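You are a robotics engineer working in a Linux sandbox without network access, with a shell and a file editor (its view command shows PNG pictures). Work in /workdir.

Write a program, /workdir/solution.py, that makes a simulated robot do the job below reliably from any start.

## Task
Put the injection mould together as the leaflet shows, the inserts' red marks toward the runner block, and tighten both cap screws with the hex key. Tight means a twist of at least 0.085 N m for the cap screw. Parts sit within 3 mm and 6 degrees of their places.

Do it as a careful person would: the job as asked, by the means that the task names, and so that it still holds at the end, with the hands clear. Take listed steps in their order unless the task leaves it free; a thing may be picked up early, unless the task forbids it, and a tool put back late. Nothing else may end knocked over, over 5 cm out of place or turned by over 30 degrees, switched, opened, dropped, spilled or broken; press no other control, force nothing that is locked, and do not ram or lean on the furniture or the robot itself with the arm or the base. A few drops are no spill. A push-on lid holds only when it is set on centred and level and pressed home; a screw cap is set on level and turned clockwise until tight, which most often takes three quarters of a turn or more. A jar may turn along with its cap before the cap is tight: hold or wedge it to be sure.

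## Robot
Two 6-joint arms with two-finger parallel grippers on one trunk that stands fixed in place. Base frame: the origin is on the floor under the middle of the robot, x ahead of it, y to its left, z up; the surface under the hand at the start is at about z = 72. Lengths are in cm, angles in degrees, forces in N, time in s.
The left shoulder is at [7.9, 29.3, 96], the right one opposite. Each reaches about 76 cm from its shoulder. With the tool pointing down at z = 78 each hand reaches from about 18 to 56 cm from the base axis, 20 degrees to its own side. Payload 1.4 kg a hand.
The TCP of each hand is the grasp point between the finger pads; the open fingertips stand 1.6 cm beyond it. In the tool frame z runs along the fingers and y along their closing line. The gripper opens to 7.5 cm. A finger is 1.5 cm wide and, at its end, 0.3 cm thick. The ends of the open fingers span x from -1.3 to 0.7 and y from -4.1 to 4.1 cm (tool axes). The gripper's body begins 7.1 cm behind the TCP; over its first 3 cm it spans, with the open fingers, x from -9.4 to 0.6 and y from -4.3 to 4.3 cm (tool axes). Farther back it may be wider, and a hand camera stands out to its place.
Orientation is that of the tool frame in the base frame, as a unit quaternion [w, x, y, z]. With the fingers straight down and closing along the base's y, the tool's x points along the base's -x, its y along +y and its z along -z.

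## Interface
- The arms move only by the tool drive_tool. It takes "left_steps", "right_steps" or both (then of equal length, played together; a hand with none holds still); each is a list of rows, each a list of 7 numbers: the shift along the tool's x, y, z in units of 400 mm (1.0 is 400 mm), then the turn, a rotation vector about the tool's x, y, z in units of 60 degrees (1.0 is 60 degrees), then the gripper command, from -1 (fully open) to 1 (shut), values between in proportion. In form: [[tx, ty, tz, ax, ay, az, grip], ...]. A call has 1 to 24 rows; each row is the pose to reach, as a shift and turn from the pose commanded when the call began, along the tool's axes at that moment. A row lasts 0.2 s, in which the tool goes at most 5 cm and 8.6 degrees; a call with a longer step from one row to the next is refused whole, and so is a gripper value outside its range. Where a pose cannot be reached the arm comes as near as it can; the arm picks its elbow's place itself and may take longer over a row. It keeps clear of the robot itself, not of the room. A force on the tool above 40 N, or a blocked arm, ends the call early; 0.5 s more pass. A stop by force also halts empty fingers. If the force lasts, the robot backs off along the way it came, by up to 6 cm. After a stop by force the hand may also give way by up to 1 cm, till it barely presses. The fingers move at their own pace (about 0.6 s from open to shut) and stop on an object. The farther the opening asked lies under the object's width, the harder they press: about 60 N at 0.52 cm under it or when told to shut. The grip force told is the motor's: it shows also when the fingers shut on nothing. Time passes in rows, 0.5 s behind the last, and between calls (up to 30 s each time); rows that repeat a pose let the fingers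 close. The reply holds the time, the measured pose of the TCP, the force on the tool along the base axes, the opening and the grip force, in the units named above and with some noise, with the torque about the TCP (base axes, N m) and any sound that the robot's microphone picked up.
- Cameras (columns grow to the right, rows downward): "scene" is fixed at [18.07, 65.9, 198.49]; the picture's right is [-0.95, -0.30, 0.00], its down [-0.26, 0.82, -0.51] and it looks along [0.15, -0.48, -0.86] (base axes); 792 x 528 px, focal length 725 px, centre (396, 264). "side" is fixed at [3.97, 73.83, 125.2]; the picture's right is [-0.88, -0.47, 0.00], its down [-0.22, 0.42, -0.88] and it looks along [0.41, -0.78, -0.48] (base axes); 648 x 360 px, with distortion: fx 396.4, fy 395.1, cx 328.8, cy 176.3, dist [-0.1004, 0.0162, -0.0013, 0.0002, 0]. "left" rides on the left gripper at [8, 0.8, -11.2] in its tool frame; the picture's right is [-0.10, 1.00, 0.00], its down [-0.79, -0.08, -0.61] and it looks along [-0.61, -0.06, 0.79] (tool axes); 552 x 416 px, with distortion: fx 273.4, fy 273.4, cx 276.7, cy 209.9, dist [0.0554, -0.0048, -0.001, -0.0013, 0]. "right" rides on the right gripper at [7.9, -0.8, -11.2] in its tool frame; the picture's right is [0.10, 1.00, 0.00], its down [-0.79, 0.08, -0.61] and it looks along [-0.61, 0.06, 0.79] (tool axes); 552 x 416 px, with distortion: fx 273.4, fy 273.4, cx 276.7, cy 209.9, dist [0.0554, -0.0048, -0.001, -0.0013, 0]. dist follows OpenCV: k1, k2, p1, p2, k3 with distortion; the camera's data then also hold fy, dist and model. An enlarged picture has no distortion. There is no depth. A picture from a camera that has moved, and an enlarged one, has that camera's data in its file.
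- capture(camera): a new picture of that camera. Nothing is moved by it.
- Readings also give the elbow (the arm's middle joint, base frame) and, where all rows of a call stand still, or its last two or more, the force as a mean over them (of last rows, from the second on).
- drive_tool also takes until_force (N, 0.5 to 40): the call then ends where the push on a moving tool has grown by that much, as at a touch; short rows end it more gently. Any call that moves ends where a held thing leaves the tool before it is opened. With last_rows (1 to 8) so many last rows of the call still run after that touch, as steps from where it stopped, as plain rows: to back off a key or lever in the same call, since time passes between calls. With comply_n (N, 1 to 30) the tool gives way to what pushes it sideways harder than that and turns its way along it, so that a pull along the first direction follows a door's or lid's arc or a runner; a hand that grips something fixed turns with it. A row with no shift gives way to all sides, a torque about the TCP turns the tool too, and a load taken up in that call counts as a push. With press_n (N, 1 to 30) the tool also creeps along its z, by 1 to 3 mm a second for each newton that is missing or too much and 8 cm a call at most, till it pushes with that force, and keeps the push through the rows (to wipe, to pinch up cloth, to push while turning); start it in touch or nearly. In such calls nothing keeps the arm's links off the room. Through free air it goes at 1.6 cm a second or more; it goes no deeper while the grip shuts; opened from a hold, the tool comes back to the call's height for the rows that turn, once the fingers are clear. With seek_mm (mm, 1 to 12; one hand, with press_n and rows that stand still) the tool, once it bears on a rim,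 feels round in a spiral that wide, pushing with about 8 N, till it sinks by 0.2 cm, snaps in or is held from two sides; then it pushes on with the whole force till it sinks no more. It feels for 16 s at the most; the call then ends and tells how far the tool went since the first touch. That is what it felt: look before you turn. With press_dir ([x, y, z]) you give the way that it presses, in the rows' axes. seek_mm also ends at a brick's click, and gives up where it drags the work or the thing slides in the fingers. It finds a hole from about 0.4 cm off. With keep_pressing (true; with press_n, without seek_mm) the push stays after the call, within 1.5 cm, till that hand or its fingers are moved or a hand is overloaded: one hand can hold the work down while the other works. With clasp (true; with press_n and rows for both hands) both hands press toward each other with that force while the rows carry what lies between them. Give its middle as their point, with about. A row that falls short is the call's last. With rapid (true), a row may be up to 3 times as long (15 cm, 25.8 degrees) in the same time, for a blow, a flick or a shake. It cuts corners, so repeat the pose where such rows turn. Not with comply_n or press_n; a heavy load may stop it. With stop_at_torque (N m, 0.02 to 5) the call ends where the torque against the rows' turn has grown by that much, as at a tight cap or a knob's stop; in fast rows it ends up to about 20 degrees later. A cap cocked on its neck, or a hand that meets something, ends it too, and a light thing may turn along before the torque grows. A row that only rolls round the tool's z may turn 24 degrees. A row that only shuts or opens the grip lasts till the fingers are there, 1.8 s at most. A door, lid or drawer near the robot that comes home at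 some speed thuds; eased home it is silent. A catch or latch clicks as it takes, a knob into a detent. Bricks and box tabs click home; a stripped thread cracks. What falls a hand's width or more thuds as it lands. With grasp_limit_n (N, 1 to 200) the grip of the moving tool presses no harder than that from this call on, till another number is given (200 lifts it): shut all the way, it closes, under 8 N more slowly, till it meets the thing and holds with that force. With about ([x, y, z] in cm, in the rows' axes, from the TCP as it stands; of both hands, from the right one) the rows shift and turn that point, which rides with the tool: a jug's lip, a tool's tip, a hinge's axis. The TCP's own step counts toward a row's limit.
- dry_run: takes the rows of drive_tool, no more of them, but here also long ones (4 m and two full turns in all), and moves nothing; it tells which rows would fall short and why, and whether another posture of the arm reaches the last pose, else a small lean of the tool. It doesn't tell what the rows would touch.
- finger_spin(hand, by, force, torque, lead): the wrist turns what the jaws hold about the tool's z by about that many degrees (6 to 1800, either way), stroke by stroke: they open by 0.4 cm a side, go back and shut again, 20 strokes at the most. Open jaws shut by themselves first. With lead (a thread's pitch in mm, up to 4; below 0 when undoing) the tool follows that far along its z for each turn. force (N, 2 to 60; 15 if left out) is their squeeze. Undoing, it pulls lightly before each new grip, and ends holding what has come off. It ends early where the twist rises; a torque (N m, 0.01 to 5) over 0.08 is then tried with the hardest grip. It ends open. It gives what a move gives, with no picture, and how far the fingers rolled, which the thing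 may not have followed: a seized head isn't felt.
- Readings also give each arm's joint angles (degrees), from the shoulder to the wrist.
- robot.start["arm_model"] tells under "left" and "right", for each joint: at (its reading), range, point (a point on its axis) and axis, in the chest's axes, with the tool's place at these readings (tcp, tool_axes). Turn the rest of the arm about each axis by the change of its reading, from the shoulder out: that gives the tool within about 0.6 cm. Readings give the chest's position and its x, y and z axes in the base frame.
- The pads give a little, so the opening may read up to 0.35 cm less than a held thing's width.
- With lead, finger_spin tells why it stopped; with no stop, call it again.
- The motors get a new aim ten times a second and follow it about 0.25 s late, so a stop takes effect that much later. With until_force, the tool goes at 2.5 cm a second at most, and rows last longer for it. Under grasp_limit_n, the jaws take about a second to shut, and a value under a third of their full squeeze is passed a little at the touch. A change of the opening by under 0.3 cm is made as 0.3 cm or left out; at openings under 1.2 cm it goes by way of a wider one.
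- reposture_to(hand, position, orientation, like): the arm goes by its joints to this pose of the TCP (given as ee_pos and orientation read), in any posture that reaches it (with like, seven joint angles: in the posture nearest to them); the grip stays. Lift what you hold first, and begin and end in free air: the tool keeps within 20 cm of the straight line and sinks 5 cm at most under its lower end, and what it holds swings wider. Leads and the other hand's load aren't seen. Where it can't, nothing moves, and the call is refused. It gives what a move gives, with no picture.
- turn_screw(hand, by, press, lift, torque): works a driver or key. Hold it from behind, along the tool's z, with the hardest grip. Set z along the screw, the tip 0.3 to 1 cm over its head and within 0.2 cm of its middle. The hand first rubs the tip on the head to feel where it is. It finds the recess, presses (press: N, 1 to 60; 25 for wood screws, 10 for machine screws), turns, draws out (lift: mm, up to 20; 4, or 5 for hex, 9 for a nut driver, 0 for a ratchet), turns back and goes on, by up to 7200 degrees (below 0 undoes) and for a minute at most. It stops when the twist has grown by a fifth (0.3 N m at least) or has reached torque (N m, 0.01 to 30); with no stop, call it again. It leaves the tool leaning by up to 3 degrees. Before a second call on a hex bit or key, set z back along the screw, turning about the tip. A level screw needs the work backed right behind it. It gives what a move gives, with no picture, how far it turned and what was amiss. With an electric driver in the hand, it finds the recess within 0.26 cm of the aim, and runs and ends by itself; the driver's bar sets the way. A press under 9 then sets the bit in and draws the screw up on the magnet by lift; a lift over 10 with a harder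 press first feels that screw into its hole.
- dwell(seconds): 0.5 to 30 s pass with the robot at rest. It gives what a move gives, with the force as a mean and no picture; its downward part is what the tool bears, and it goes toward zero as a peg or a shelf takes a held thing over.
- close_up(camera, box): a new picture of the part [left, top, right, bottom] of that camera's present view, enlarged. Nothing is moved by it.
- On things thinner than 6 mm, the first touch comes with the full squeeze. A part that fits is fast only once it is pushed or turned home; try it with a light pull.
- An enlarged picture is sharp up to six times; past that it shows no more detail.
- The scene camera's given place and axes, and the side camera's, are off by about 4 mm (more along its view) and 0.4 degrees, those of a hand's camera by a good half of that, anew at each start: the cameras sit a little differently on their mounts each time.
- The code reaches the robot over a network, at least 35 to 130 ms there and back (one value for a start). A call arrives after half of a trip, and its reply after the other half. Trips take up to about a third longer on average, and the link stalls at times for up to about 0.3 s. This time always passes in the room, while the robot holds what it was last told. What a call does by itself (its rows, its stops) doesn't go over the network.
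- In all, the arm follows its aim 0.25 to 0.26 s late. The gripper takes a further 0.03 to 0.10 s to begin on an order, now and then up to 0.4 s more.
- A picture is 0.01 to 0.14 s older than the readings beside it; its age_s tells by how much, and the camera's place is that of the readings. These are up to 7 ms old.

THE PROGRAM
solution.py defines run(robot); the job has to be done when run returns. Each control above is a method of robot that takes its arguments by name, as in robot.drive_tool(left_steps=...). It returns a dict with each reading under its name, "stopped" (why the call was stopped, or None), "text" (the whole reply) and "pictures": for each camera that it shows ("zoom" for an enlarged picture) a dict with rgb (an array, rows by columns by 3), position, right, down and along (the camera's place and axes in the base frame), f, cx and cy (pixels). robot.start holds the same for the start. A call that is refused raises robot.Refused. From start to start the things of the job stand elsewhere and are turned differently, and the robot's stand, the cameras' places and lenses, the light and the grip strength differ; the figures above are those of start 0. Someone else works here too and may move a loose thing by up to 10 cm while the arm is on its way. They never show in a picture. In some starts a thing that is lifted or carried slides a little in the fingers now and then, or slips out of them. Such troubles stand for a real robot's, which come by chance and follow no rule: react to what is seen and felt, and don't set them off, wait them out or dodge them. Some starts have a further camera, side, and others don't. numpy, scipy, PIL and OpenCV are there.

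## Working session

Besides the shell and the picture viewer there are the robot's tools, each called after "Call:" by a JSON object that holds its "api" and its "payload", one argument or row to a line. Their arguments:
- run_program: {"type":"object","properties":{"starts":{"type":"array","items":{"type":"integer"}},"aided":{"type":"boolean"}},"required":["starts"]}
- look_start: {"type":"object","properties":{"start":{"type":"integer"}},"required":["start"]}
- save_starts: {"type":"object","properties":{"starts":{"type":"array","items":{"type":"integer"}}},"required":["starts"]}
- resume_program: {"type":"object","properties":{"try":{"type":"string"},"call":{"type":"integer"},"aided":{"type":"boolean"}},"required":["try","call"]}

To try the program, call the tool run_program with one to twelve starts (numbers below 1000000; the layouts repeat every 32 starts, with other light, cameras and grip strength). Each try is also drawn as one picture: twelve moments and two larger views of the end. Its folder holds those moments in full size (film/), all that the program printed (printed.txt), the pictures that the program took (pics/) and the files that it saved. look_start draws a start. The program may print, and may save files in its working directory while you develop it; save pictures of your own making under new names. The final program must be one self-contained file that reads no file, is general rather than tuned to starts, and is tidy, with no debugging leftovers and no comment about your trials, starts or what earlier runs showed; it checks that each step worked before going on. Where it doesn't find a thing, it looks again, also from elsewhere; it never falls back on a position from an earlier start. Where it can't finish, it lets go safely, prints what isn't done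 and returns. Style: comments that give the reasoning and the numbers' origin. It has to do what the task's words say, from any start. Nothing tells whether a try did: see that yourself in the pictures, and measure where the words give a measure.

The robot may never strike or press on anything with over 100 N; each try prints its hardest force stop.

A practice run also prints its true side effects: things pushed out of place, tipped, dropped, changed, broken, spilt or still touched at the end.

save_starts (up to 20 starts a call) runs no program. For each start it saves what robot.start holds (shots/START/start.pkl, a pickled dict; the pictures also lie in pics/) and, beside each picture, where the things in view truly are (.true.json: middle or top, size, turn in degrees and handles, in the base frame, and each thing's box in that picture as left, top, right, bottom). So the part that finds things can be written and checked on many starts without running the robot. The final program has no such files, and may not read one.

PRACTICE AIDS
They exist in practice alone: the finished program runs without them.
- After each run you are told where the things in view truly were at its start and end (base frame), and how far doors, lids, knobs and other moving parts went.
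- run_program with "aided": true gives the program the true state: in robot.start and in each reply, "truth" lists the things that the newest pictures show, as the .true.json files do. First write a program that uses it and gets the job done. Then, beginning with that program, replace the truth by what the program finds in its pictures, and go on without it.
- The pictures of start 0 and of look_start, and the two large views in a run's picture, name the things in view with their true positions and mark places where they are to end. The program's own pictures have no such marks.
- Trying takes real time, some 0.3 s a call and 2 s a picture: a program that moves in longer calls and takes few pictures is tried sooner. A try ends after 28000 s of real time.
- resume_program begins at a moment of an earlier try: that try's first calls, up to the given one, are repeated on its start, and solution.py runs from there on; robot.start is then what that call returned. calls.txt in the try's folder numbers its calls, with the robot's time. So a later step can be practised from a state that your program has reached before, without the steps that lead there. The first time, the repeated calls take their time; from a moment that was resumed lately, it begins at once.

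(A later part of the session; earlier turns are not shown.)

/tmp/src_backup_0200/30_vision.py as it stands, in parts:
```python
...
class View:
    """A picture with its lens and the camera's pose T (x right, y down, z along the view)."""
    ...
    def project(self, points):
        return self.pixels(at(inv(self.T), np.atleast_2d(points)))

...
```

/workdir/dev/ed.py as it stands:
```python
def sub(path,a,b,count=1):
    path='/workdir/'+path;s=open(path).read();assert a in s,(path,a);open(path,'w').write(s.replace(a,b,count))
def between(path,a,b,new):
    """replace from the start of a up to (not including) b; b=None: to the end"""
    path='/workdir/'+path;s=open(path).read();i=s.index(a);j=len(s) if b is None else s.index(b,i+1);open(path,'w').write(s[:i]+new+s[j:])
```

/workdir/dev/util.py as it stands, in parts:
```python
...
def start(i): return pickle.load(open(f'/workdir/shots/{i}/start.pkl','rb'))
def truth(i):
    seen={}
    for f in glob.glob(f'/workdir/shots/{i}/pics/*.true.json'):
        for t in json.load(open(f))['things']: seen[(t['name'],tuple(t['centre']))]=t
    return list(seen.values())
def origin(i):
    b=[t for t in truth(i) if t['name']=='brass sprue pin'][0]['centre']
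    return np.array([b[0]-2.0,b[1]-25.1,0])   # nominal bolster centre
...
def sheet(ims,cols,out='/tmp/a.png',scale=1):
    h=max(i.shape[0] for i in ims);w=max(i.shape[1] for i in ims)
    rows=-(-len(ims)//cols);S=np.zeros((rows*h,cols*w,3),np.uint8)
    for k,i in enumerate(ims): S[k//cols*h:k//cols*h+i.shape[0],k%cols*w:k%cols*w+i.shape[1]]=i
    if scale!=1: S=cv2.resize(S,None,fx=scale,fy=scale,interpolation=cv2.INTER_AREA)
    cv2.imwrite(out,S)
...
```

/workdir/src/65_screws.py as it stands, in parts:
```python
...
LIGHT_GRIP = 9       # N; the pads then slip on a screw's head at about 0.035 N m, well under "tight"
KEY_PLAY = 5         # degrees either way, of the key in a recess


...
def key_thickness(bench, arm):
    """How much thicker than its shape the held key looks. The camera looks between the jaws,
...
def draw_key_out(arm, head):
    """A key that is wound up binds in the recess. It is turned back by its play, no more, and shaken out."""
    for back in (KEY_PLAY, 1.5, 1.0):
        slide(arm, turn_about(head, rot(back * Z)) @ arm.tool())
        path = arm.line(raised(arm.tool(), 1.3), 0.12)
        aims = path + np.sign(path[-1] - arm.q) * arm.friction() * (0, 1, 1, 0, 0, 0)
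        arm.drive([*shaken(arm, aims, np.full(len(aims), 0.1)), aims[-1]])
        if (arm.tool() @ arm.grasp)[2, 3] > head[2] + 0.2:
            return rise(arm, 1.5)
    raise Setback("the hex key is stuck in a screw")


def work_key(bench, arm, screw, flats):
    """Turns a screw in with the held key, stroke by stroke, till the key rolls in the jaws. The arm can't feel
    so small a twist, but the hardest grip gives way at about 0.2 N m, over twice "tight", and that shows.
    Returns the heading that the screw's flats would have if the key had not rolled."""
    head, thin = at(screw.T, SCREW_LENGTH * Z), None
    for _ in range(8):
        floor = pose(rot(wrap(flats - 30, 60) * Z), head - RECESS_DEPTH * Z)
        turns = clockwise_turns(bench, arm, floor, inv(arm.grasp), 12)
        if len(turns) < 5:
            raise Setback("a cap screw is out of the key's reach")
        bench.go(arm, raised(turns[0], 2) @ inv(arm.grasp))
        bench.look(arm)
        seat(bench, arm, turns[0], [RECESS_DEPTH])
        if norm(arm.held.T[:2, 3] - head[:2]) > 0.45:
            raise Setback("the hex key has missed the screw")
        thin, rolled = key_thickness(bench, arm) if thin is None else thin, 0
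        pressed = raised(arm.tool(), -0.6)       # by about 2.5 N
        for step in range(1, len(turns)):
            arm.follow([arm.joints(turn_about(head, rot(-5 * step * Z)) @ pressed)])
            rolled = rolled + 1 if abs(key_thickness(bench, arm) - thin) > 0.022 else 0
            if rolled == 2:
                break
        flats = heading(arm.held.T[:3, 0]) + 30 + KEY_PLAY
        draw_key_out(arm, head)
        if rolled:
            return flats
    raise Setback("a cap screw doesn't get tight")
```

```bash
cd /workdir && grep -E "STEP|GRIP|END|LEN|PRINT" runs/038_start0/log.txt | cut -c1-200
```

```text
LEN 43
GRIP 0 0.84 60.3 [-87.0]
STEP 169.1 lag [ 0.52  1.76 -1.72  1.6  -0.2   2.44] F [-5.3, -3.3, -0.1] M [-0.01, -0.07, -0.26] 60.0 [-87.0]
STEP 173.7 lag [ 0.55  1.94 -1.99  1.89 -0.13  2.81] F [-5.3, -3.9, -0.2] M [0.02, -0.02, -0.28] 59.9 [-87.0]
STEP 178.6 lag [ 0.58  1.84 -1.85  1.7  -0.16  2.86] F [-3.7, -2.1, -0.1] M [-0.01, 0.03, -0.37] 59.8 [-86.0]
STEP -176.7 lag [ 0.66  1.58 -1.39  1.25 -0.18  3.09] F [-6.7, -2.7, -0.3] M [0.08, -0.04, -0.37] 60.1 [-85.0]
STEP -171.8 lag [ 0.66  1.69 -1.57  1.48 -0.18  3.2 ] F [-5.2, -3.3, 0.1] M [0.0, 0.03, -0.33] 60.9 [-82.0]
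STEP -166.7 lag [ 0.67  1.78 -1.7   1.65 -0.19  3.11] F [-3.6, -3.8, 0.0] M [0.01, 0.07, -0.33] 60.0 [-78.0]
STEP -161.6 lag [ 0.68  1.84 -1.77  1.75 -0.19  3.  ] F [-4.5, -3.5, -1.0] M [-0.05, 0.15, -0.31] 59.7 [-73.0]
STEP -156.1 lag [ 0.67  1.78 -1.67  0.38 -0.2   2.49] F [-6.4, -5.1, 0.8] M [0.06, -0.03, -0.31] 60.5 [-68.0]
STEP -151.3 lag [ 0.74  0.03 -0.58  0.38 -0.17  2.66] F [0.2, -0.4, 0.3] M [0.0, 0.28, -0.26] 59.8 [-63.0]
STEP -146.1 lag [ 0.75  0.01 -0.54  0.4  -0.17  2.45] F [0.5, -0.6, -0.6] M [0.03, 0.2, -0.19] 60.3 [-58.0]
STEP -140.8 lag [ 0.68 -0.1   0.72 -1.13 -0.1   2.24] F [4.8, 1.9, 4.2] M [0.06, 0.21, -0.19] 59.4 [-53.0]
STEP -135.8 lag [ 0.72 -1.92  0.83 -1.21 -0.07  2.12] F [5.1, 3.2, 1.2] M [0.12, 0.19, -0.16] 59.9 [-48.0]
STEP -130.7 lag [ 0.72 -1.96  0.93 -1.26 -0.06  2.02] F [7.4, 4.9, 0.3] M [0.0, 0.29, -0.13] 60.2 [-43.0]
STEP -125.6 lag [ 0.72 -1.87  0.84 -1.16 -0.04  1.92] F [6.5, 4.6, 0.5] M [0.02, 0.22, -0.17] 60.0 [-38.0]
STEP -120.7 lag [ 0.71 -1.6   0.41 -0.69 -0.    2.04] F [5.2, 4.9, 1.0] M [-0.04, 0.28, -0.23] 60.0 [-33.0]
STEP -115.9 lag [ 0.76 -1.52  0.25 -0.38  0.02  2.27] F [4.8, 3.2, 0.9] M [0.11, 0.16, -0.18] 59.7 [-29.0]
STEP -110.6 lag [ 0.71 -1.72  0.62 -0.77  0.05  2.02] F [5.8, 3.5, 0.3] M [0.04, 0.15, -0.16] 60.1 [-23.0]
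STEP -105.5 lag [ 0.69 -1.49  0.19 -0.25  0.11  1.89] F [3.7, 3.1, -0.8] M [0.13, 0.03, -0.18] 59.8 [-18.0]
STEP -100.1 lag [ 0.66 -1.48  0.24 -0.31  0.13  1.59] F [6.0, 4.5, 0.6] M [-0.02, 0.27, -0.17] 60.4 [-13.0]
STEP -95.2 lag [ 0.64 -1.57  0.4  -0.39  0.17  1.62] F [5.6, 4.3, -0.4] M [0.03, 0.19, -0.14] 60.3 [-8.0]
STEP -89.7 lag [ 0.61 -1.43  0.19 -0.22  0.12  1.17] F [5.4, 5.5, -0.2] M [-0.12, 0.32, -0.12] 59.7 [-3.0]
STEP -85.2 lag [ 0.59 -1.57  0.45 -0.36  0.26  1.67] F [5.2, 2.9, -0.1] M [0.08, 0.09, -0.1] 60.3 [2.0]
END 0 0.82 60.3 [2.0]
GRIP 0.92 0.92 3.8 [2.0]
END 0.92 0.92 4.1 [2.0]
GRIP 0.86 0.9 5.6 [2.0]
END 0.86 0.9 5.6 [2.0]
GRIP 0.8 0.84 37.2 [2.0]
END 0.8 0.86 38.8 [-46.0]
GRIP 0.74 0.84 38.4 [-46.0]
END 0.74 0.84 38.6 [-58.0]
GRIP 0.68 0.84 40.8 [-57.0]
END 0.68 0.86 22.9 [-59.0]
GRIP 0.6 0.82 41.7 [-59.0]
END 0.6 0.82 26.1 [-78.0]
GRIP 0.5 0.86 41.8 [-78.0]
END 0.5 0.86 34.7 [-78.0]
GRIP 0 0.86 60.1 [-78.0]
STEP -88.7 lag [-0.52  1.93 -2.02  1.84  0.85 -2.77] F [-5.5, -2.8, 1.5] M [0.06, -0.19, 0.23] 59.8 [-78.0]
STEP -93.8 lag [-0.47  1.69 -1.66  1.47  0.73 -2.66] F [-5.9, -3.9, -0.5] M [0.03, -0.22, 0.22] 59.3 [-79.0]
STEP -98.5 lag [-0.49  1.63 -1.57  1.36 -0.28 -2.93] F [-6.5, -4.3, -0.8] M [0.05, -0.21, 0.24] 59.5 [-79.0]
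STEP -102.9 lag [-0.66  1.58 -1.5   1.3  -0.11 -3.38] F [-4.8, -4.4, 0.2] M [0.06, -0.15, 0.36] 59.7 [-79.0]
STEP -107.8 lag [-0.75  1.72 -1.74  0.35 -0.05 -3.41] F [-7.1, -2.5, -0.6] M [-0.04, -0.09, 0.35] 60.2 [-80.0]
STEP -112.7 lag [-0.8   1.55 -1.43  0.17 -0.08 -3.44] F [-5.7, -3.3, 0.0] M [-0.09, -0.06, 0.32] 60.3 [-80.0]
STEP -117.7 lag [-0.75  1.6  -1.47  0.32 -0.22 -3.46] F [-5.2, -1.8, 0.2] M [-0.07, -0.04, 0.35] 60.2 [-81.0]
STEP -122.6 lag [-0.79 -0.13 -1.59 -0.85 -0.11 -3.56] F [-3.8, -1.7, -1.9] M [-0.09, -0.08, 0.38] 59.7 [-82.0]
STEP -127.4 lag [-0.81 -0.09 -0.58 -0.77 -0.11 -3.67] F [-0.4, 1.3, 0.2] M [-0.09, -0.11, 0.4] 60.0 [-83.0]
STEP -132.3 lag [-0.81 -0.16 -0.51 -0.81 -0.21 -3.77] F [-3.1, -0.4, -0.6] M [-0.07, -0.1, 0.43] 59.8 [-83.0]
STEP -137.4 lag [-0.86 -2.02  0.72 -0.79 -0.1  -3.68] F [4.9, 4.4, -0.2] M [-0.09, -0.07, 0.37] 60.2 [-84.0]
STEP -142.5 lag [-0.84 -1.92  0.57 -0.51 -0.13 -3.59] F [5.9, 5.1, -0.8] M [-0.11, 0.02, 0.33] 60.2 [-85.0]
STEP -147.8 lag [-0.78 -2.07  0.83 -0.59 -0.19 -3.31] F [4.8, 4.7, 0.3] M [-0.12, -0.02, 0.35] 60.2 [-85.0]
STEP -153.1 lag [-0.72 -2.    0.72 -0.4  -0.23 -3.04] F [5.4, 5.4, 0.1] M [-0.11, -0.05, 0.25] 59.8 [-86.0]
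STEP -158.5 lag [-0.65 -1.93  0.59 -0.11 -0.32 -2.77] F [4.8, 5.2, -0.4] M [-0.12, -0.09, 0.22] 60.3 [-86.0]
STEP -163.5 lag [-0.58 -1.79  0.37  0.09 -0.39 -2.82] F [5.5, 5.3, -0.1] M [-0.15, -0.03, 0.23] 59.9 [-86.0]
STEP -168.4 lag [-0.52 -1.74  0.26  0.33 -0.49 -2.89] F [3.0, 3.8, 0.0] M [-0.04, -0.13, 0.31] 59.8 [-87.0]
STEP -173.0 lag [-0.6  -2.07  0.79 -0.08 -1.4  -3.29] F [6.5, 4.2, 0.3] M [-0.03, 0.07, 0.4] 60.1 [-87.0]
STEP -177.9 lag [-0.58 -2.02  0.76  0.03 -1.32 -3.4 ] F [6.5, 5.5, 0.4] M [-0.02, 0.05, 0.35] 60.1 [-87.0]
STEP 177.4 lag [-0.58 -2.02  0.77  0.2  -1.37 -3.63] F [5.9, 4.6, -1.0] M [-0.03, 0.03, 0.37] 59.7 [-88.0]
STEP 172.7 lag [-0.61 -1.87  0.57  0.48 -1.21 -3.9 ] F [3.6, 3.1, 0.2] M [0.02, -0.12, 0.4] 59.8 [-89.0]
STEP 167.2 lag [-0.61 -2.1   0.91  0.13 -0.97 -3.5 ] F [5.8, 4.3, 0.4] M [-0.13, 0.05, 0.36] 60.2 [-89.0]
END 0 0.84 60.2 [-89.0]
GRIP 2.0 2.06 0.0 [-89.0]
STEP -90.4 lag [-0.14  2.05 -2.2   1.67  0.1  -2.08] F [-4.7, -4.1, 0.7] M [0.07, -0.05, 0.05] 0.1 [-89.0]
STEP -95.4 lag [-0.06  1.83 -1.68  1.67  0.08 -2.07] F [-6.0, -4.7, 0.5] M [0.08, -0.04, 0.05] 0.1 [-89.0]
STEP -100.4 lag [-0.15  1.93 -1.93  1.82  0.13 -2.05] F [-5.4, -3.7, 0.6] M [0.02, -0.08, 0.07] 0.0 [-89.0]
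STEP -105.6 lag [-0.09  1.59 -1.25  1.5   0.21 -1.9 ] F [-2.9, -2.8, 1.0] M [0.05, -0.07, 0.04] 0.1 [-89.0]
STEP -110.5 lag [-0.12  1.62 -1.42  1.35  0.18 -1.95] F [-5.7, -3.5, 0.5] M [0.01, -0.08, 0.06] 0.0 [-89.0]
STEP -115.4 lag [-0.21  1.81 -1.77  0.2   0.32 -1.97] F [-5.5, -2.8, 0.4] M [-0.01, 0.01, 0.08] 0.1 [-89.0]
STEP -120.4 lag [-0.27  1.71 -1.43  0.12  0.36 -1.89] F [-5.4, -3.4, 0.6] M [-0.04, 0.02, 0.05] 0.2 [-89.0]
STEP -125.4 lag [-0.24  1.85 -1.72  0.21  0.4  -1.91] F [-4.8, -4.3, 0.3] M [0.01, 0.04, 0.04] 0.0 [-89.0]
STEP -130.8 lag [-0.24  0.12 -1.18  0.06  0.32 -1.51] F [-3.4, -1.7, -0.2] M [-0.01, 0.01, 0.07] 0.1 [-89.0]
STEP -135.4 lag [-0.26  0.13 -0.13 -1.3   0.21 -1.81] F [-0.6, 0.9, -0.3] M [-0.08, 0.07, 0.06] 0.0 [-89.0]
STEP -140.7 lag [-0.36  0.12  0.09 -0.82  0.3  -1.41] F [0.6, 0.6, 0.0] M [-0.05, 0.08, 0.01] 0.0 [-89.0]
STEP -145.3 lag [-0.36 -1.81  0.31 -1.04  0.28 -1.82] F [5.2, 3.2, -1.2] M [-0.09, 0.05, 0.08] 0.2 [-89.0]
STEP -150.2 lag [-0.39 -1.91  0.31 -0.97  0.14 -1.93] F [4.2, 4.3, -0.8] M [-0.07, 0.0, 0.04] 0.2 [-89.0]
STEP -155.3 lag [-0.37 -1.69 -0.11 -0.67  0.1  -1.85] F [4.8, 4.8, -1.1] M [-0.07, 0.04, 0.06] 0.3 [-89.0]
STEP -160.2 lag [-0.39 -1.96  0.32 -0.92  0.07 -1.89] F [5.8, 4.4, -1.2] M [-0.05, 0.05, 0.05] 0.1 [-89.0]
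STEP -165.3 lag [-0.36 -1.82  0.13 -0.76  0.   -1.83] F [5.0, 3.7, -0.8] M [-0.03, 0.04, 0.07] 0.0 [-89.0]
STEP -170.3 lag [-0.38 -1.82  0.12 -0.74 -0.06 -1.79] F [6.0, 4.7, -0.4] M [-0.03, 0.11, 0.05] 0.2 [-89.0]
STEP -175.7 lag [-0.3  -1.91  0.25 -0.77 -0.15 -1.47] F [6.0, 3.3, -1.2] M [-0.02, 0.05, 0.07] 0.3 [-89.0]
STEP 179.7 lag [-0.27 -2.14  0.62 -0.97 -0.27 -1.87] F [5.7, 3.4, -1.2] M [-0.05, 0.02, 0.06] 0.1 [-89.0]
STEP 174.6 lag [-0.33 -2.17  0.69 -1.13 -1.29 -1.69] F [5.8, 3.3, -1.5] M [0.0, 0.07, 0.1] 0.4 [-89.0]
STEP 169.7 lag [-0.4  -2.01  0.51 -0.76 -1.01 -1.75] F [6.0, 3.1, -1.9] M [0.03, 0.13, 0.09] 0.2 [-89.0]
STEP 164.7 lag [-0.39 -1.82  0.21 -0.39 -1.03 -1.73] F [5.0, 3.7, -2.2] M [0.03, 0.1, 0.02] 0.8 [-89.0]
END 2.0 2.06 0.8 [-89.0]
GRIP 0 0.84 59.8 [-89.0]
STEP 168.8 lag [ 0.4   1.82 -1.83  1.74 -0.08  2.66] F [-5.6, -2.9, 0.3] M [-0.02, -0.13, -0.24] 60.1 [-89.0]
STEP 173.4 lag [ 0.48  1.83 -1.86  1.75 -0.08  3.05] F [-5.7, -3.7, 0.7] M [0.08, -0.14, -0.32] 59.8 [-88.0]
STEP 178.2 lag [ 0.54  1.78 -1.79  1.73 -0.06  3.22] F [-4.7, -3.3, -0.5] M [0.06, -0.09, -0.35] 60.2 [-88.0]
STEP -177.1 lag [ 0.59  1.79 -1.74  1.74 -0.05  3.46] F [-6.2, -3.9, 0.1] M [0.07, -0.1, -0.4] 60.2 [-87.0]
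STEP -172.2 lag [ 0.6   1.75 -1.67  1.72 -0.03  3.49] F [-5.6, -3.9, -0.8] M [0.09, -0.04, -0.4] 59.5 [-84.0]
STEP -167.2 lag [ 0.6   1.85 -1.79  1.83 -0.01  3.5 ] F [-3.7, -2.9, -0.1] M [-0.01, 0.06, -0.32] 60.2 [-79.0]
STEP -162.0 lag [ 0.6   1.94 -1.91  2.    0.01  3.31] F [-5.6, -3.8, -0.4] M [0.04, 0.0, -0.33] 59.6 [-75.0]
STEP -156.7 lag [ 0.58  2.   -1.97  2.13  0.02  3.01] F [-4.3, -3.3, -0.4] M [-0.03, 0.04, -0.28] 60.1 [-70.0]
STEP -151.6 lag [ 0.62  0.23 -2.04  0.93  0.06  2.9 ] F [-3.8, -2.5, -1.7] M [-0.05, 0.1, -0.29] 60.5 [-65.0]
STEP -146.4 lag [ 0.58  0.21 -0.88  0.85  0.06  2.69] F [-3.3, -1.2, 0.4] M [-0.04, 0.08, -0.24] 59.9 [-60.0]
STEP -141.4 lag [ 0.57  0.16 -0.78  0.78  0.07  2.79] F [-2.3, -1.7, 0.4] M [0.07, -0.11, -0.27] 59.9 [-56.0]
STEP -136.2 lag [ 0.52 -1.75  0.53 -0.66  0.21  2.58] F [5.8, 3.9, -0.5] M [0.06, 0.09, -0.24] 59.9 [-50.0]
STEP -131.3 lag [ 0.54 -1.81  0.62 -0.71  0.14  2.67] F [4.5, 4.1, 0.3] M [0.07, -0.09, -0.2] 60.2 [-46.0]
STEP -126.2 lag [ 0.51 -1.54  0.16 -0.28  0.16  2.59] F [5.3, 3.4, 0.1] M [0.09, -0.03, -0.21] 60.4 [-41.0]
STEP -120.9 lag [ 0.47 -1.67  0.42 -0.46  0.18  2.31] F [5.9, 4.1, -0.6] M [0.02, 0.04, -0.24] 59.8 [-36.0]
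STEP -115.7 lag [ 0.43 -1.74  0.53 -0.57  0.2   2.14] F [6.4, 4.6, -0.1] M [0.01, 0.02, -0.18] 59.8 [-31.0]
STEP -110.5 lag [ 0.44 -1.71  0.51 -0.53  0.11  2.  ] F [6.2, 4.8, 1.2] M [-0.06, 0.06, -0.19] 59.5 [-25.0]
STEP -105.4 lag [ 0.4  -1.8   0.67 -0.66  0.15  1.87] F [5.2, 5.5, -0.4] M [0.02, 0.0, -0.19] 60.3 [-20.0]
STEP -100.4 lag [ 0.43 -1.75  0.57 -0.57  0.09  1.86] F [5.1, 4.6, 0.2] M [-0.12, 0.06, -0.16] 60.1 [-15.0]
STEP -95.1 lag [ 0.4  -1.71  0.5  -0.48  0.11  1.59] F [5.5, 5.5, 0.5] M [-0.1, 0.07, -0.15] 60.4 [-10.0]
STEP -90.4 lag [ 0.43 -1.71  0.57 -0.44  0.13  1.94] F [5.7, 4.6, 0.4] M [-0.14, 0.04, -0.14] 59.7 [-6.0]
STEP -85.4 lag [ 0.38 -1.65  0.48 -0.35  0.18  1.91] F [4.7, 3.7, -0.8] M [0.04, 0.01, -0.14] 59.8 [-1.0]
END 0 0.82 59.8 [-1.0]
GRIP 0 0.82 60.4 [0.0]
STEP -88.3 lag [-0.59  1.74 -1.71  1.57 -0.03 -2.58] F [-6.4, -4.3, 0.9] M [0.06, -0.07, 0.14] 60.1 [-3.0]
STEP -93.6 lag [-0.56  1.75 -1.71  1.61 -0.14 -2.29] F [-5.2, -2.9, 0.7] M [-0.02, -0.09, 0.17] 60.0 [-8.0]
STEP -98.7 lag [-0.6   1.64 -1.46  1.44 -0.07 -2.16] F [-6.2, -3.1, -0.4] M [0.07, -0.12, 0.14] 59.7 [-13.0]
STEP -103.5 lag [-0.61  1.8  -1.69  1.61 -0.2  -2.44] F [-6.0, -2.7, 0.8] M [-0.1, -0.09, 0.2] 60.4 [-18.0]
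STEP -108.4 lag [-0.67  1.66 -1.5   1.48 -0.05 -2.38] F [-6.2, -4.0, 0.4] M [0.03, -0.04, 0.18] 59.6 [-23.0]
STEP -113.8 lag [-0.62  1.68 -1.52  1.58 -0.19 -2.12] F [-5.1, -4.1, 0.0] M [0.0, -0.05, 0.19] 59.7 [-28.0]
STEP -118.2 lag [-0.68  1.88 -1.83  0.6  -0.15 -2.64] F [-3.8, -1.1, -0.1] M [-0.13, 0.07, 0.19] 60.5 [-32.0]
STEP -123.2 lag [-0.7   1.76 -1.65  0.44 -0.03 -2.55] F [-6.6, -3.9, 1.3] M [0.02, -0.09, 0.26] 60.1 [-37.0]
STEP -128.0 lag [-0.7   0.03 -1.76  0.55 -0.12 -2.75] F [-5.2, -2.1, -3.4] M [-0.14, 0.06, 0.24] 60.6 [-42.0]
STEP -133.0 lag [-0.71  0.07 -0.74 -0.66 -0.12 -2.76] F [-0.4, 1.9, 1.4] M [-0.14, 0.02, 0.26] 60.1 [-46.0]
STEP -137.6 lag [-0.78  0.09  0.35 -0.62 -0.11 -3.07] F [4.6, 5.3, 4.1] M [-0.1, 0.03, 0.29] 59.7 [-51.0]
STEP -142.9 lag [-0.72 -1.61  0.16 -0.36 -0.04 -2.87] F [5.6, 7.0, -0.8] M [-0.15, 0.04, 0.31] 60.5 [-55.0]
STEP -147.7 lag [-0.72 -1.47 -0.08 -0.05 -0.06 -3.08] F [3.2, 4.5, -1.9] M [-0.08, 0.0, 0.32] 60.1 [-59.0]
STEP -152.4 lag [-0.77 -1.61  0.29 -0.38 -0.08 -3.3 ] F [4.7, 5.1, -0.6] M [-0.07, -0.06, 0.31] 59.9 [-64.0]
STEP -157.4 lag [-0.74 -1.51  0.12 -0.12 -0.12 -3.33] F [6.8, 4.8, -1.3] M [-0.15, 0.09, 0.34] 59.8 [-67.0]
STEP -162.2 lag [-0.7  -1.79  0.55 -0.41 -0.17 -3.57] F [5.4, 5.0, -0.4] M [-0.08, 0.01, 0.36] 59.5 [-70.0]
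STEP -167.2 lag [-0.65 -2.12  1.14 -0.88 -0.23 -3.62] F [3.4, 3.6, -0.2] M [0.0, -0.1, 0.37] 59.8 [-71.0]
STEP -172.2 lag [-0.59 -1.81  0.63 -0.27 -0.31 -3.69] F [5.8, 5.1, -1.0] M [-0.08, -0.08, 0.38] 59.4 [-72.0]
STEP -177.4 lag [-0.55 -1.97  0.9  -0.54 -0.37 -3.5 ] F [4.7, 3.5, -0.2] M [-0.09, -0.07, 0.37] 60.1 [-74.0]
STEP 177.8 lag [-0.55 -1.76  0.52 -0.11 -0.46 -3.71] F [3.7, 2.2, -1.4] M [0.06, -0.14, 0.4] 60.0 [-75.0]
STEP 173.0 lag [-0.51 -1.88  0.75 -0.28 -0.56 -3.96] F [5.5, 4.0, 0.1] M [-0.11, -0.01, 0.42] 60.3 [-78.0]
STEP 168.2 lag [-0.69 -1.91  0.88 -0.34 -1.12 -4.03] F [6.2, 4.7, -0.1] M [-0.02, 0.1, 0.45] 60.3 [-81.0]
STEP 163.0 lag [-0.73 -1.68  0.52  0.06 -0.9  -3.74] F [5.4, 3.9, -0.6] M [-0.04, 0.05, 0.39] 60.1 [-81.0]
STEP 157.6 lag [-0.58 -1.76  0.65  0.   -1.02 -3.49] F [5.9, 4.0, -0.6] M [-0.11, -0.01, 0.32] 59.8 [-82.0]
STEP 152.2 lag [-0.55 -1.94  0.99 -0.4  -0.87 -3.16] F [5.4, 3.9, -0.8] M [-0.04, 0.07, 0.29] 59.7 [-82.0]
STEP 146.8 lag [-0.42 -1.92  0.96 -0.33 -0.99 -2.88] F [6.2, 4.0, -1.7] M [-0.08, 0.08, 0.24] 60.0 [-83.0]
END 0 0.86 60.0 [-83.0]
```

```bash
cd /workdir
./p - <<'E'
import sys;sys.path.insert(0,'dev')
from ed import *
f='src/65_screws.py'
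sub(f,"KEY_PLAY = 5         # degrees either way, of the key in a recess\n","")
sub(f,"""It is turned back by its play, no more, and shaken out.\"\"\"
    for back in (KEY_PLAY, 1.5, 1.0):""","""It is turned back by its play of 5 degrees, and shaken out.\"\"\"
    for back in (5.0, 1.5, 1.0):""")
sub(f,"""    head, thin = at(screw.T, SCREW_LENGTH * Z), None
""","""    head, thin, narrow = at(screw.T, SCREW_LENGTH * Z), None, arm.opening
""")
sub(f,"""            rolled = rolled + 1 if abs(key_thickness(bench, arm) - thin) > 0.022 else 0
""","""            wider = abs(key_thickness(bench, arm) - thin) > 0.022 or arm.opening - narrow > 0.03
            rolled = rolled + 1 if wider else 0
""")
sub(f,"+ 30 + KEY_PLAY","+ 30")
sub(f,"gives way at about 0.2 N m, over twice","gives way at about 0.23 N m, over twice")
E
cat dev/t_plan.py; time ./p dev/t_plan.py 1 5 21 26 27 28 2>&1 | cut -c1-250 | tail -40
```

```text
from lib import *
class R:
    def __init__(s,i): s.start=start(i)
KINDS={k.name:k for k in(BRASS,CORE,PILLAR,RUNNER,INSERT,PLATE,SCREW,BUSH,RING)}
def truth_parts(tr,O):
    out=[]
    for t in tr:
        if t['name'] not in KINDS: continue
        k=KINDS[t['name']];Rm=rot(t['yaw']*Z)
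        if k is PLATE: Rm=Rm@rot(90*Z)
        if t['tilt']>45: Rm=Rm@rot(90*Y) if k is RUNNER else Rm@rot(-t['tilt']*X)
        c=np.array(t['centre'])-O
        out.append(Part(k,pose(Rm,c)@shift(-k.middle)))
    return out
def bench_for(i):
    b=Bench(R(i));O=origin(i)+[0,0,72.8]
    for a in b.arms: a.base=shift(-O)
    b.parts=truth_parts(truth(i),O);return b,O
def brief(m): return 'NONE' if m is None else '>'.join(x.arm.name[0]+str(round(angle_between(-Z,(x.begin@x.grasp.G)[:3,2]))) for x in m)
if __name__=='__main__':
  for i in (map(int,sys.argv[1:]) if sys.argv[1:] else range(32)):
    b,O=bench_for(i);s=f'{i} ';t=time.time()
    for kind,g,_ in STEPS:
        ps=[p for p in b.parts if p.kind is kind and not p.fitted]
        if not ps: continue
        p=ps[0];m=plan_moves(b,p,g)
        if m is None or len(m)>2 or sys.argv[1:]: s+=p.kind.name.split()[0]+':'+brief(m)+(str(p.middle()+O*(1,1,0)) if m is None else '')+' '
        p.T=g;p.fitted=True
    print(s,round(time.time()-t,1),flush=True)
1 brass:r0 runner:r0 cavity:r0 cavity:r0 core:l0>r0 core:l30>r0 core:r15 core:r15 guide:l0>r0 guide:l15>r0 guide:r30 guide:l30 mould:r40>r0 cap:r5>r45 sprue:r0 locating:r40>r0  3.7
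5 brass:r0 runner:l45>r0 cavity:l15>r0 cavity:r0 core:r15 core:r30>r0 core:r42 core:r12 guide:l0>r0 guide:l15>r0 guide:r30 guide:l30 mould:r15 cap:r13>r45 sprue:r0 locating:r0  4.2
21 brass:l0>r0 runner:l0>r0 cavity:l0>r0 cavity:l30>r0 core:l30>r0 core:r0 core:l0>r15 core:l25 guide:l15>r0 guide:l12 guide:l12>r0 guide:l12 mould:NONE[ 58.7 -39.3   0.7] sprue:r0 locating:r46>r0  3.3
26 brass:l12 runner:l0>r0 cavity:l0>r0 cavity:l0>r0 core:l15>r0 core:l50>r0 core:NONE[27.2 28.4 -0.4] core:l30 guide:l0>r0 guide:l0 guide:l0>r0 guide:l0 mould:r15 cap:r5>r45 sprue:r0 locating:r0  4.2
27 brass:r0 runner:r15 cavity:r0 cavity:r0 core:l30>r0 core:l0>r0 core:r15 core:l0>r15 guide:l0>r0 guide:r30 guide:r12 guide:r12 mould:r28 cap:NONE[ 29.7 -44.3   0.4] sprue:r0 locating:r0  4.1
28 brass:r0 runner:l0>r0 cavity:r0 cavity:l0>r0 core:r12 core:l15>r0 core:r15 core:r0 guide:l0>r0 guide:l12 guide:r30 guide:l0 mould:r0 cap:NONE[ 56.7 -50.1   0.2] sprue:r0 locating:r0  4.2
real	0m24.322s
user	0m33.803s
sys	0m0.126s
```

```bash
cd /workdir && cat dev/why.py; cat dev/sh.py; cat dev/util.py; ./p - <<'E'
import sys;sys.path.insert(0,'dev')
from t_plan import *
for i,n in ((21,'mould plate'),(26,'core pin'),(27,'cap screw'),(28,'cap screw'),(1,'cap screw'),(5,'cap screw')):
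    print(i,origin(i),[ (t['centre'],t['yaw'],t['tilt']) for t in truth(i) if t['name']==n])
E
```

```text
from t_plan import *
def why(b,p,T=None,n=6):
    T=p.T if T is None else T;rows=[]
    for arm in b.arms:
        ar=Surroundings(b,arm,ignore=p,alone=True)
        for gi,g in enumerate(p.kind.grasps):
            P=T@p.kind.turns@g.G;c=pose_costs(arm,P)
            for k in np.flatnonzero(c<NEVER): rows.append((c[k],arm,gi,g,P[k],ar))
    rows.sort(key=lambda r:r[0]);print(p.kind.name,p.middle(),len(rows),'reachable')
    for c,arm,gi,g,P,ar in rows[:n]:
        print('  ',round(c,1),arm.name,gi,'lean',round(angle_between(-Z,P[:3,2])),'q',arm.joints(P).round(),np.array([ar.room(arm.joints(shift(0,0,h)@P),g.width+1.2,False) for h in(0,3.5)]).ravel(),hand_room(ar,P,g.width))
if __name__=='__main__':
  for i,name in((1,'cap'),(5,'cap'),(21,'mould'),(21,'loca'),(26,'core'),(27,'cap'),(28,'cap')):
    b,O=bench_for(i);print('layout',i)
    for kind,g,_ in STEPS:
        ps=[p for p in b.parts if p.kind is kind and not p.fitted]
        if not ps: continue
        p=ps[0]
        if kind.name.startswith(name) and plan_moves(b,p,g) is None: why(b,p,n=2);why(b,p,g,2)
        p.T=g;p.fitted=True
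import sys,glob,cv2
from util import sheet
d=sys.argv[1];fs=sorted(glob.glob(f'/workdir/runs/{d}/dbg/*.jpg'))
ids=[]
for a in sys.argv[2:]:
    if '-' in a: x,y=a.split('-');ids+=range(int(x),int(y)+1)
    else: ids.append(int(a))
ims=[cv2.imread(f) for i in ids for f in fs if f.split('/')[-1].startswith('%04d'%i)]
sheet(ims,3 if len(ims)>4 else 2,scale=1 if len(ims)<=6 else .85)
import json,glob,pickle,numpy as np,cv2
def start(i): return pickle.load(open(f'/workdir/shots/{i}/start.pkl','rb'))
def truth(i):
    seen={}
    for f in glob.glob(f'/workdir/shots/{i}/pics/*.true.json'):
        for t in json.load(open(f))['things']: seen[(t['name'],tuple(t['centre']))]=t
    return list(seen.values())
def origin(i):
    b=[t for t in truth(i) if t['name']=='brass sprue pin'][0]['centre']
    return np.array([b[0]-2.0,b[1]-25.1,0])   # nominal bolster centre
def Kof(p): return np.array([[p['f'],0,p['cx']],[0,p.get('fy',p['f']),p['cy']],[0,0,1.]])
def Rof(p): return np.array([p['right'],p['down'],p['along']],float)
def ray(p,uv):
    n=cv2.undistortPoints(np.float64(uv).reshape(-1,1,2),Kof(p),np.array(p.get('dist',[0.]*5),float)).reshape(-1,2)
    d=np.c_[n,np.ones(len(n))]@Rof(p); return d/np.linalg.norm(d,axis=1)[:,None]
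def proj(p,X):
    c=(np.atleast_2d(X)-np.array(p['position']))@Rof(p).T
    return cv2.projectPoints(c,np.zeros(3),np.zeros(3),Kof(p),np.array(p.get('dist',[0.]*5),float))[0].reshape(-1,2)
def tri(rays):
    A=np.zeros((3,3));b=np.zeros(3)
    for o,d in rays:
        M=np.eye(3)-np.outer(d,d);A+=M;b+=M@o
    x=np.linalg.solve(A,b)
    return x,[round(float(np.linalg.norm(np.cross(x-o,d))),2) for o,d in rays]
def loadpic(path):
    p=json.load(open(path.replace('.png','.json'))); p['rgb']=cv2.imread(path)[:,:,::-1]; return p
def sheet(ims,cols,out='/tmp/a.png',scale=1):
    h=max(i.shape[0] for i in ims);w=max(i.shape[1] for i in ims)
    rows=-(-len(ims)//cols);S=np.zeros((rows*h,cols*w,3),np.uint8)
    for k,i in enumerate(ims): S[k//cols*h:k//cols*h+i.shape[0],k%cols*w:k%cols*w+i.shape[1]]=i
    if scale!=1: S=cv2.resize(S,None,fx=scale,fy=scale,interpolation=cv2.INTER_AREA)
    cv2.imwrite(out,S)
COL=[(200,0,0),(0,0,220),(0,150,0),(0,140,255),(160,0,160),(120,120,0),(0,0,0),(128,128,128)]
def plot(series,title='',w=520,h=330,dots=True):
    im=np.full((h,w,3),255,np.uint8)
    X=np.concatenate([np.asarray(s[0],float) for s in series]);Y=np.concatenate([np.asarray(s[1],float) for s in series])
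    x0,x1,y0,y1=X.min(),X.max()+1e-9,Y.min(),Y.max()+1e-9
    f=lambda x,y:(int(45+(x-x0)/(x1-x0)*(w-55)),int(h-22-(y-y0)/(y1-y0)*(h-42)))
    def ticks(a,b):
        s=10**np.floor(np.log10((b-a)/3));s*=[m for m in(1,2,5,10) if (b-a)/(s*m)<8][0];return np.arange(np.ceil(a/s)*s,b,s)
    for t in ticks(x0,x1): cv2.line(im,f(t,y0),f(t,y1),(225,)*3);cv2.putText(im,'%g'%round(t,4),(f(t,y0)[0]-8,h-6),0,0.38,(0,0,0))
    for t in ticks(y0,y1): cv2.line(im,f(x0,t),f(x1,t),(225,)*3);cv2.putText(im,'%g'%round(t,4),(2,f(x0,t)[1]+4),0,0.38,(0,0,0))
    for k,s in enumerate(series):
        P=[f(x,y) for x,y in zip(s[0],s[1])]
        if len(s)<3: cv2.polylines(im,[np.array(P)],False,COL[k%8],1,cv2.LINE_AA)
        if dots: [cv2.circle(im,p,2,COL[k%8],-1) for p in P]
    cv2.putText(im,title,(50,13),0,0.45,(0,0,0));return im
21 [49.5 -9.5  0. ] [([58.7, -39.3, 73.5], -102.0, 0)]
26 [44.5 -9.5  0. ] [([52.5, 32.2, 74.1], -77.0, 0), ([43.8, 35.1, 72.4], 173.0, 90), ([27.2, 28.4, 72.4], -90.0, 90), ([63.4, 23.4, 73.3], -53.0, 0)]
27 [ 39.5 -24.5   0. ] [([29.7, -44.3, 73.2], -167.0, 85)]
28 [ 39.5 -19.5   0. ] [([56.7, -50.1, 73.0], 21.0, 108)]
1 [ 44.5 -24.5   0. ] [([52.6, -40.1, 73.2], -52.0, 85)]
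5 [ 44.5 -24.5   0. ] [([35.5, -39.4, 73.2], 171.0, 85)]
```

```bash
cd /workdir && ./p dev/why.py 2>&1 | cut -c1-220; ./p - <<'E'
import sys;sys.path.insert(0,'dev')
from lib import *
ims=[cv2.imread(glob.glob(f'shots/{i}/pics/*scene.png')[0]) for i in (21,26,27,28)]
sheet(ims,2)
E
```

```text
layout 1
layout 5
layout 21
mould plate [  9.2 -29.8   0.7] 0 reachable
mould plate [  9.2 -29.8   0.7] 11 reachable
   0.1 right 0 lean 0 q [30. 63. 53. 64. -0. 60.] [4.1  1.15 7.6  3.3 ] (0.0, 7.3999999999999995)
   0.3 right 2 lean 15 q [25. 54. 69. 51. 14. 64.] [4.04 1.16 7.54 3.17] (0.0, 7.3999999999999995)
layout 21
layout 26
core pin [-17.3  37.9  -0.4] 26 reachable
   0.0 left 17 lean 0 q [ -4.  26. 139.  15.  -0.   4.] [ 0.04 -0.    2.74  0.8 ] (1000.0, None)
   0.0 left 10 lean 0 q [ -4.  26. 139.  15.   0.   4.] [ 0.04 -0.    2.74  0.8 ] (1000.0, None)
core pin [-17.3  37.9  -0.4] 191 reachable
   0.0 right 0 lean 0 q [24. 50. 77. 52. -0.  6.] [ 4.24 -0.05  7.74  2.6 ] (1000.0, None)
   0.0 right 0 lean 0 q [22. 50. 77. 52. -0. -7.] [4.24 0.14 7.74 2.6 ] (1000.0, None)
layout 27
cap screw [ -9.8 -19.8   0.4] 21 reachable
   0.1 right 11 lean 5 q [-37.  30. 127.  20.  -3. -40.] [ 0.02 -1.24  3.52  0.96] (1000.0, None)
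   0.2 right 12 lean 13 q [-43.  42. 110.  39.   7. -34.] [ 0.1  -0.92  3.6   1.04] (1000.0, None)
cap screw [ -9.8 -19.8   0.4] 89 reachable
   0.0 right 14 lean 0 q [ -2.  33. 102.  45.  -0.   2.] [6.39 0.48 9.89 3.75] (np.float64(0.6569219381652447), 2.2)
   0.0 right 14 lean 0 q [ -4.  33. 102.  45.  -0. -11.] [6.39 0.39 9.89 3.75] (np.float64(1.3586596313631807), 2.2)
layout 28
cap screw [ 17.2 -30.6   0.2] 6 reachable
   0.5 right 4 lean 18 q [-19.  70.  49.  49. -14. -48.] [-0.37  3.92  2.61  5.39] (1000.0, None)
   1.1 right 3 lean 36 q [-15.  59.  75.  23. -29. -49.] [-0.43  3.78  2.69  4.48] (1000.0, None)
cap screw [ 17.2 -30.6   0.2] 92 reachable
   0.0 right 14 lean 0 q [  5.  33. 102.  45.  -0.  -5.] [6.39 0.48 9.89 3.75] (np.float64(0.6569219381652447), 2.2)
   0.0 right 14 lean 0 q [  7.  33. 102.  45.  -0.   8.] [6.39 0.44 9.89 3.75] (np.float64(0.9469666413204423), 2.2)
```

View /tmp/a.png

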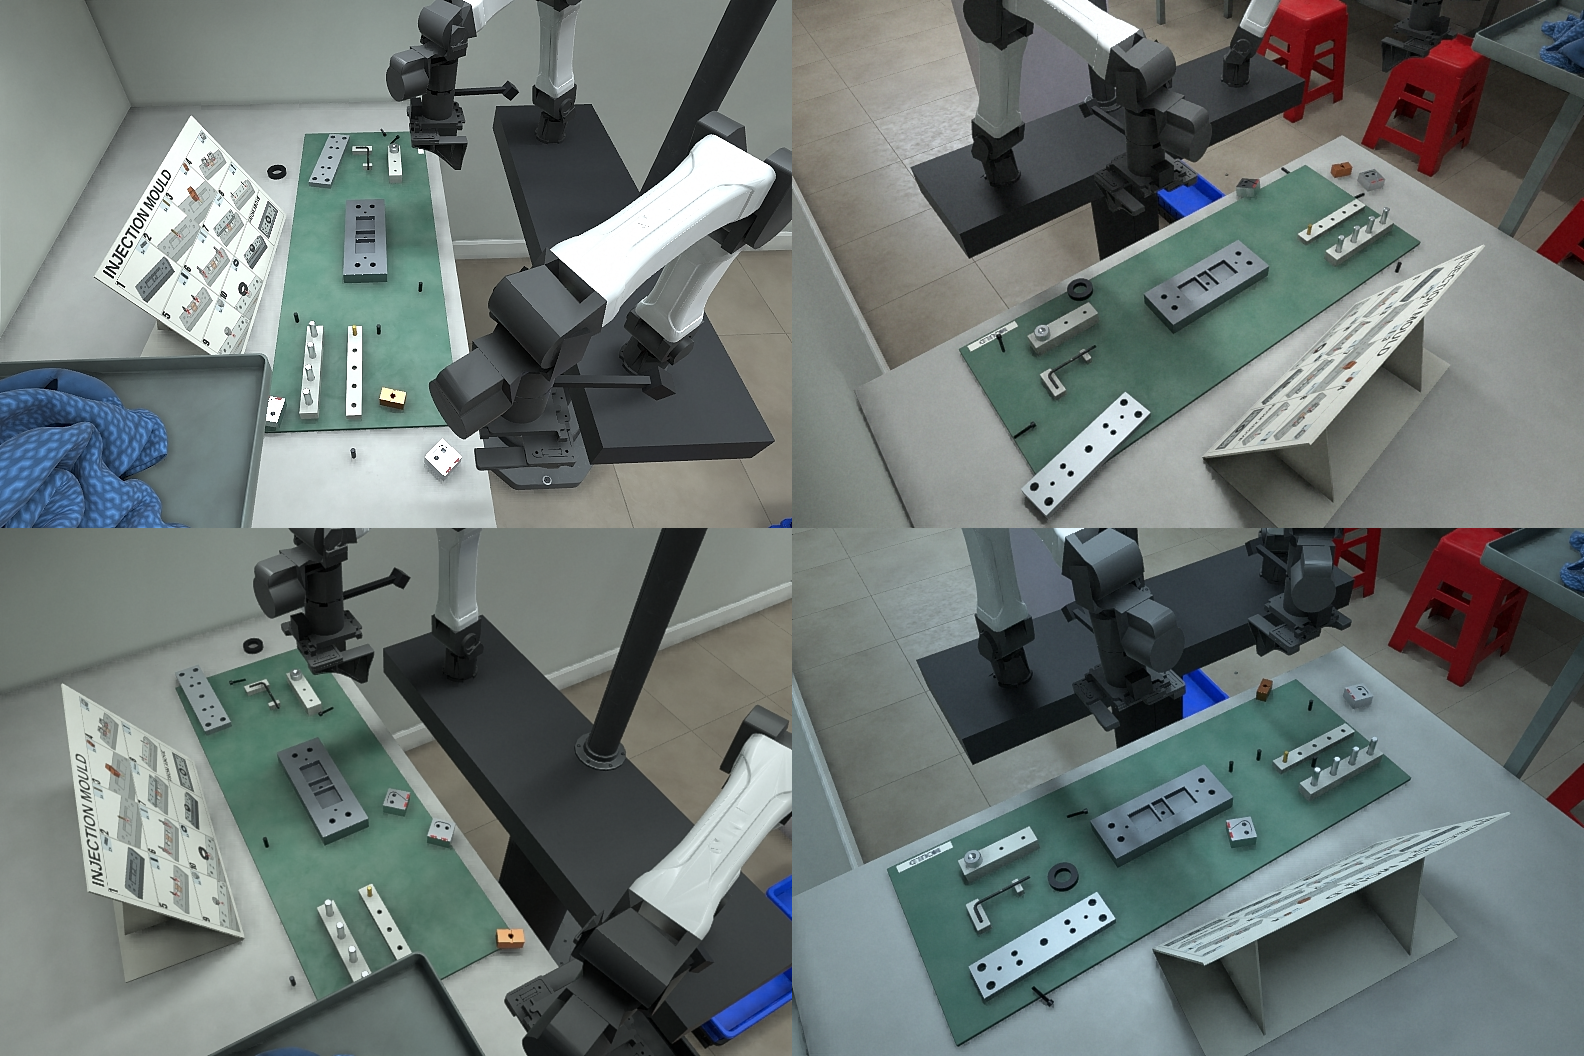

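```bash
cd /workdir && ./p - <<'E'
import sys;sys.path.insert(0,'dev')
from ed import *
sub('dev/t_plan.py',"Rm=Rm@rot(90*Y) if k is RUNNER else Rm@rot(-t['tilt']*X)","Rm=Rm@rot(t['tilt']*Y)")
E
time ./p dev/t_plan.py 2>&1 | cut -c1-250
```

```text
0  4.5
1  3.8
2  4.3
3 core:l18>l50>r0 cap:NONE[ 25.8 -29.8   0.4]  4.3
4  3.9
5  4.7
6  3.9
7  3.4
8  4.0
9  3.6
10  3.5
11  4.0
12  4.2
13  4.0
14  3.7
15 runner:l30>l45>r0  4.6
16  4.4
17 core:NONE[62.8 17.8 -0.4]  4.8
18 runner:r15>l45>r0  6.6
19  4.1
20  3.4
21 mould:NONE[ 58.7 -39.3   0.7]  3.3
22  4.1
23  3.7
24  4.9
25  4.2
26  4.8
27  4.0
28 cap:r24>l5>r37  4.4
29  4.1
30  4.8
31  4.3
real	2m15.383s
user	3m6.028s
sys	0m0.234s
```

```bash
cd /workdir && sed -i "s/for i,name in(.*/for i,name in((3,'cap'),(17,'core'),(21,'mould')):/; s/why(b,p,n=2);why(b,p,g,2)/why(b,p,n=8)/" dev/why.py && ./p dev/why.py 2>&1 | cut -c1-220; ./p - <<'E'
import sys;sys.path.insert(0,'dev')
from t_plan import *
for i,n in ((3,'cap screw'),(17,'core pin')):
    print(i,origin(i),[ (t['centre'],t['yaw'],t['tilt']) for t in truth(i) if t['name']==n])
# trunk overlay
ims=[]
for i in (3,21,27,17):
    s=start(i);v=View(s['pictures']['scene']);im=v.rgb[:,:,::-1].copy()
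    for S in TRUNK[:1]:
        c=S.corners
        for a,b in itertools.combinations(c,2):
            if (np.abs(a-b)>1e-6).sum()==1:
                p=v.project(np.linspace(a,b,20)).round().astype(np.int32);cv2.polylines(im,[p],False,(0,255,255),1)
    ims.append(im)
sheet(ims,2)
E
```

```text
layout 3
cap screw [-13.7 -15.3   0.4] 12 reachable
   0.0 right 11 lean 5 q [  3.  20. 144.  11.   1.   9.] [ 0.02 -0.64  3.52  0.86] (1000.0, None)
   0.1 right 12 lean 13 q [  4.  34. 125.  33.  -2.   7.] [ 0.1  -0.43  3.6   1.66] (1000.0, None)
   0.7 right 13 lean 30 q [  5.  49. 107.  54.  -3.   6.] [ 0.08 -2.09  3.58 -0.64] (1000.0, None)
   1.1 right 10 lean 23 q [ -0.  10. 163. -15.   5.  11.] [ 0.04 -3.69  3.54 -2.45] (1000.0, None)
   1.3 right 11 lean 16 q [ 14.  21. 145.   9. -15.  -2.] [-0.33 -1.31  3.17  0.63] (1000.0, None)
   1.4 right 11 lean 16 q [ -8.  24. 140.  17.  16.  20.] [-0.33  0.09  3.17  0.22] (1000.0, None)
   1.5 right 12 lean 20 q [ 12.  35. 126.  33. -14.  -5.] [-0.25 -0.62  3.25  1.01] (1000.0, None)
   1.5 right 12 lean 20 q [ -3.  37. 122.  38.  10.  20.] [-0.25  0.28  3.25  2.09] (1000.0, None)
layout 17
core pin [18.3 27.3 -0.4] 14 reachable
   1.7 left 10 lean 15 q [-9. 71. 51. 43.  2. 98.] [-0.28  0.8   2.42  1.8 ] (1000.0, None)
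   1.7 left 17 lean 15 q [-9. 71. 51. 43.  2. 98.] [-0.28  0.8   2.42  1.8 ] (1000.0, None)
   1.8 left 16 lean 23 q [-12.  70.  52.  40. -15. -78.] [-0.28  0.8   2.42  1.71] (1000.0, None)
   1.8 left 9 lean 23 q [-12.  70.  52.  40. -15. -78.] [-0.28  0.8   2.42  1.71] (1000.0, None)
   1.9 left 11 lean 23 q [ -3.  73.  52.  39. -17.  93.] [-0.28  0.6   2.42  1.5 ] (1000.0, None)
   1.9 left 18 lean 23 q [ -3.  73.  52.  39. -17.  93.] [-0.28  0.6   2.42  1.5 ] (1000.0, None)
   2.6 left 15 lean 38 q [ -6.  69.  56.  36. -33. -83.] [-0.28  0.75  2.42  1.71] (1000.0, None)
   2.6 left 8 lean 38 q [ -5.  69.  56.  37. -33. -84.] [-0.28  0.8   2.42  1.77] (1000.0, None)
layout 21
mould plate [  9.2 -29.8   0.7] 0 reachable
3 [ 39.5 -14.5   0. ] [([25.8, -29.8, 73.2], 12.0, 85)]
17 [44.5 -9.5  0. ] [([34.0, 37.5, 73.3], 147.0, 0), ([51.5, 16.8, 74.1], -158.0, 0), ([62.8, 17.8, 72.4], -90.0, 90), ([37.2, -2.2, 74.1], -8.0, 0)]
```

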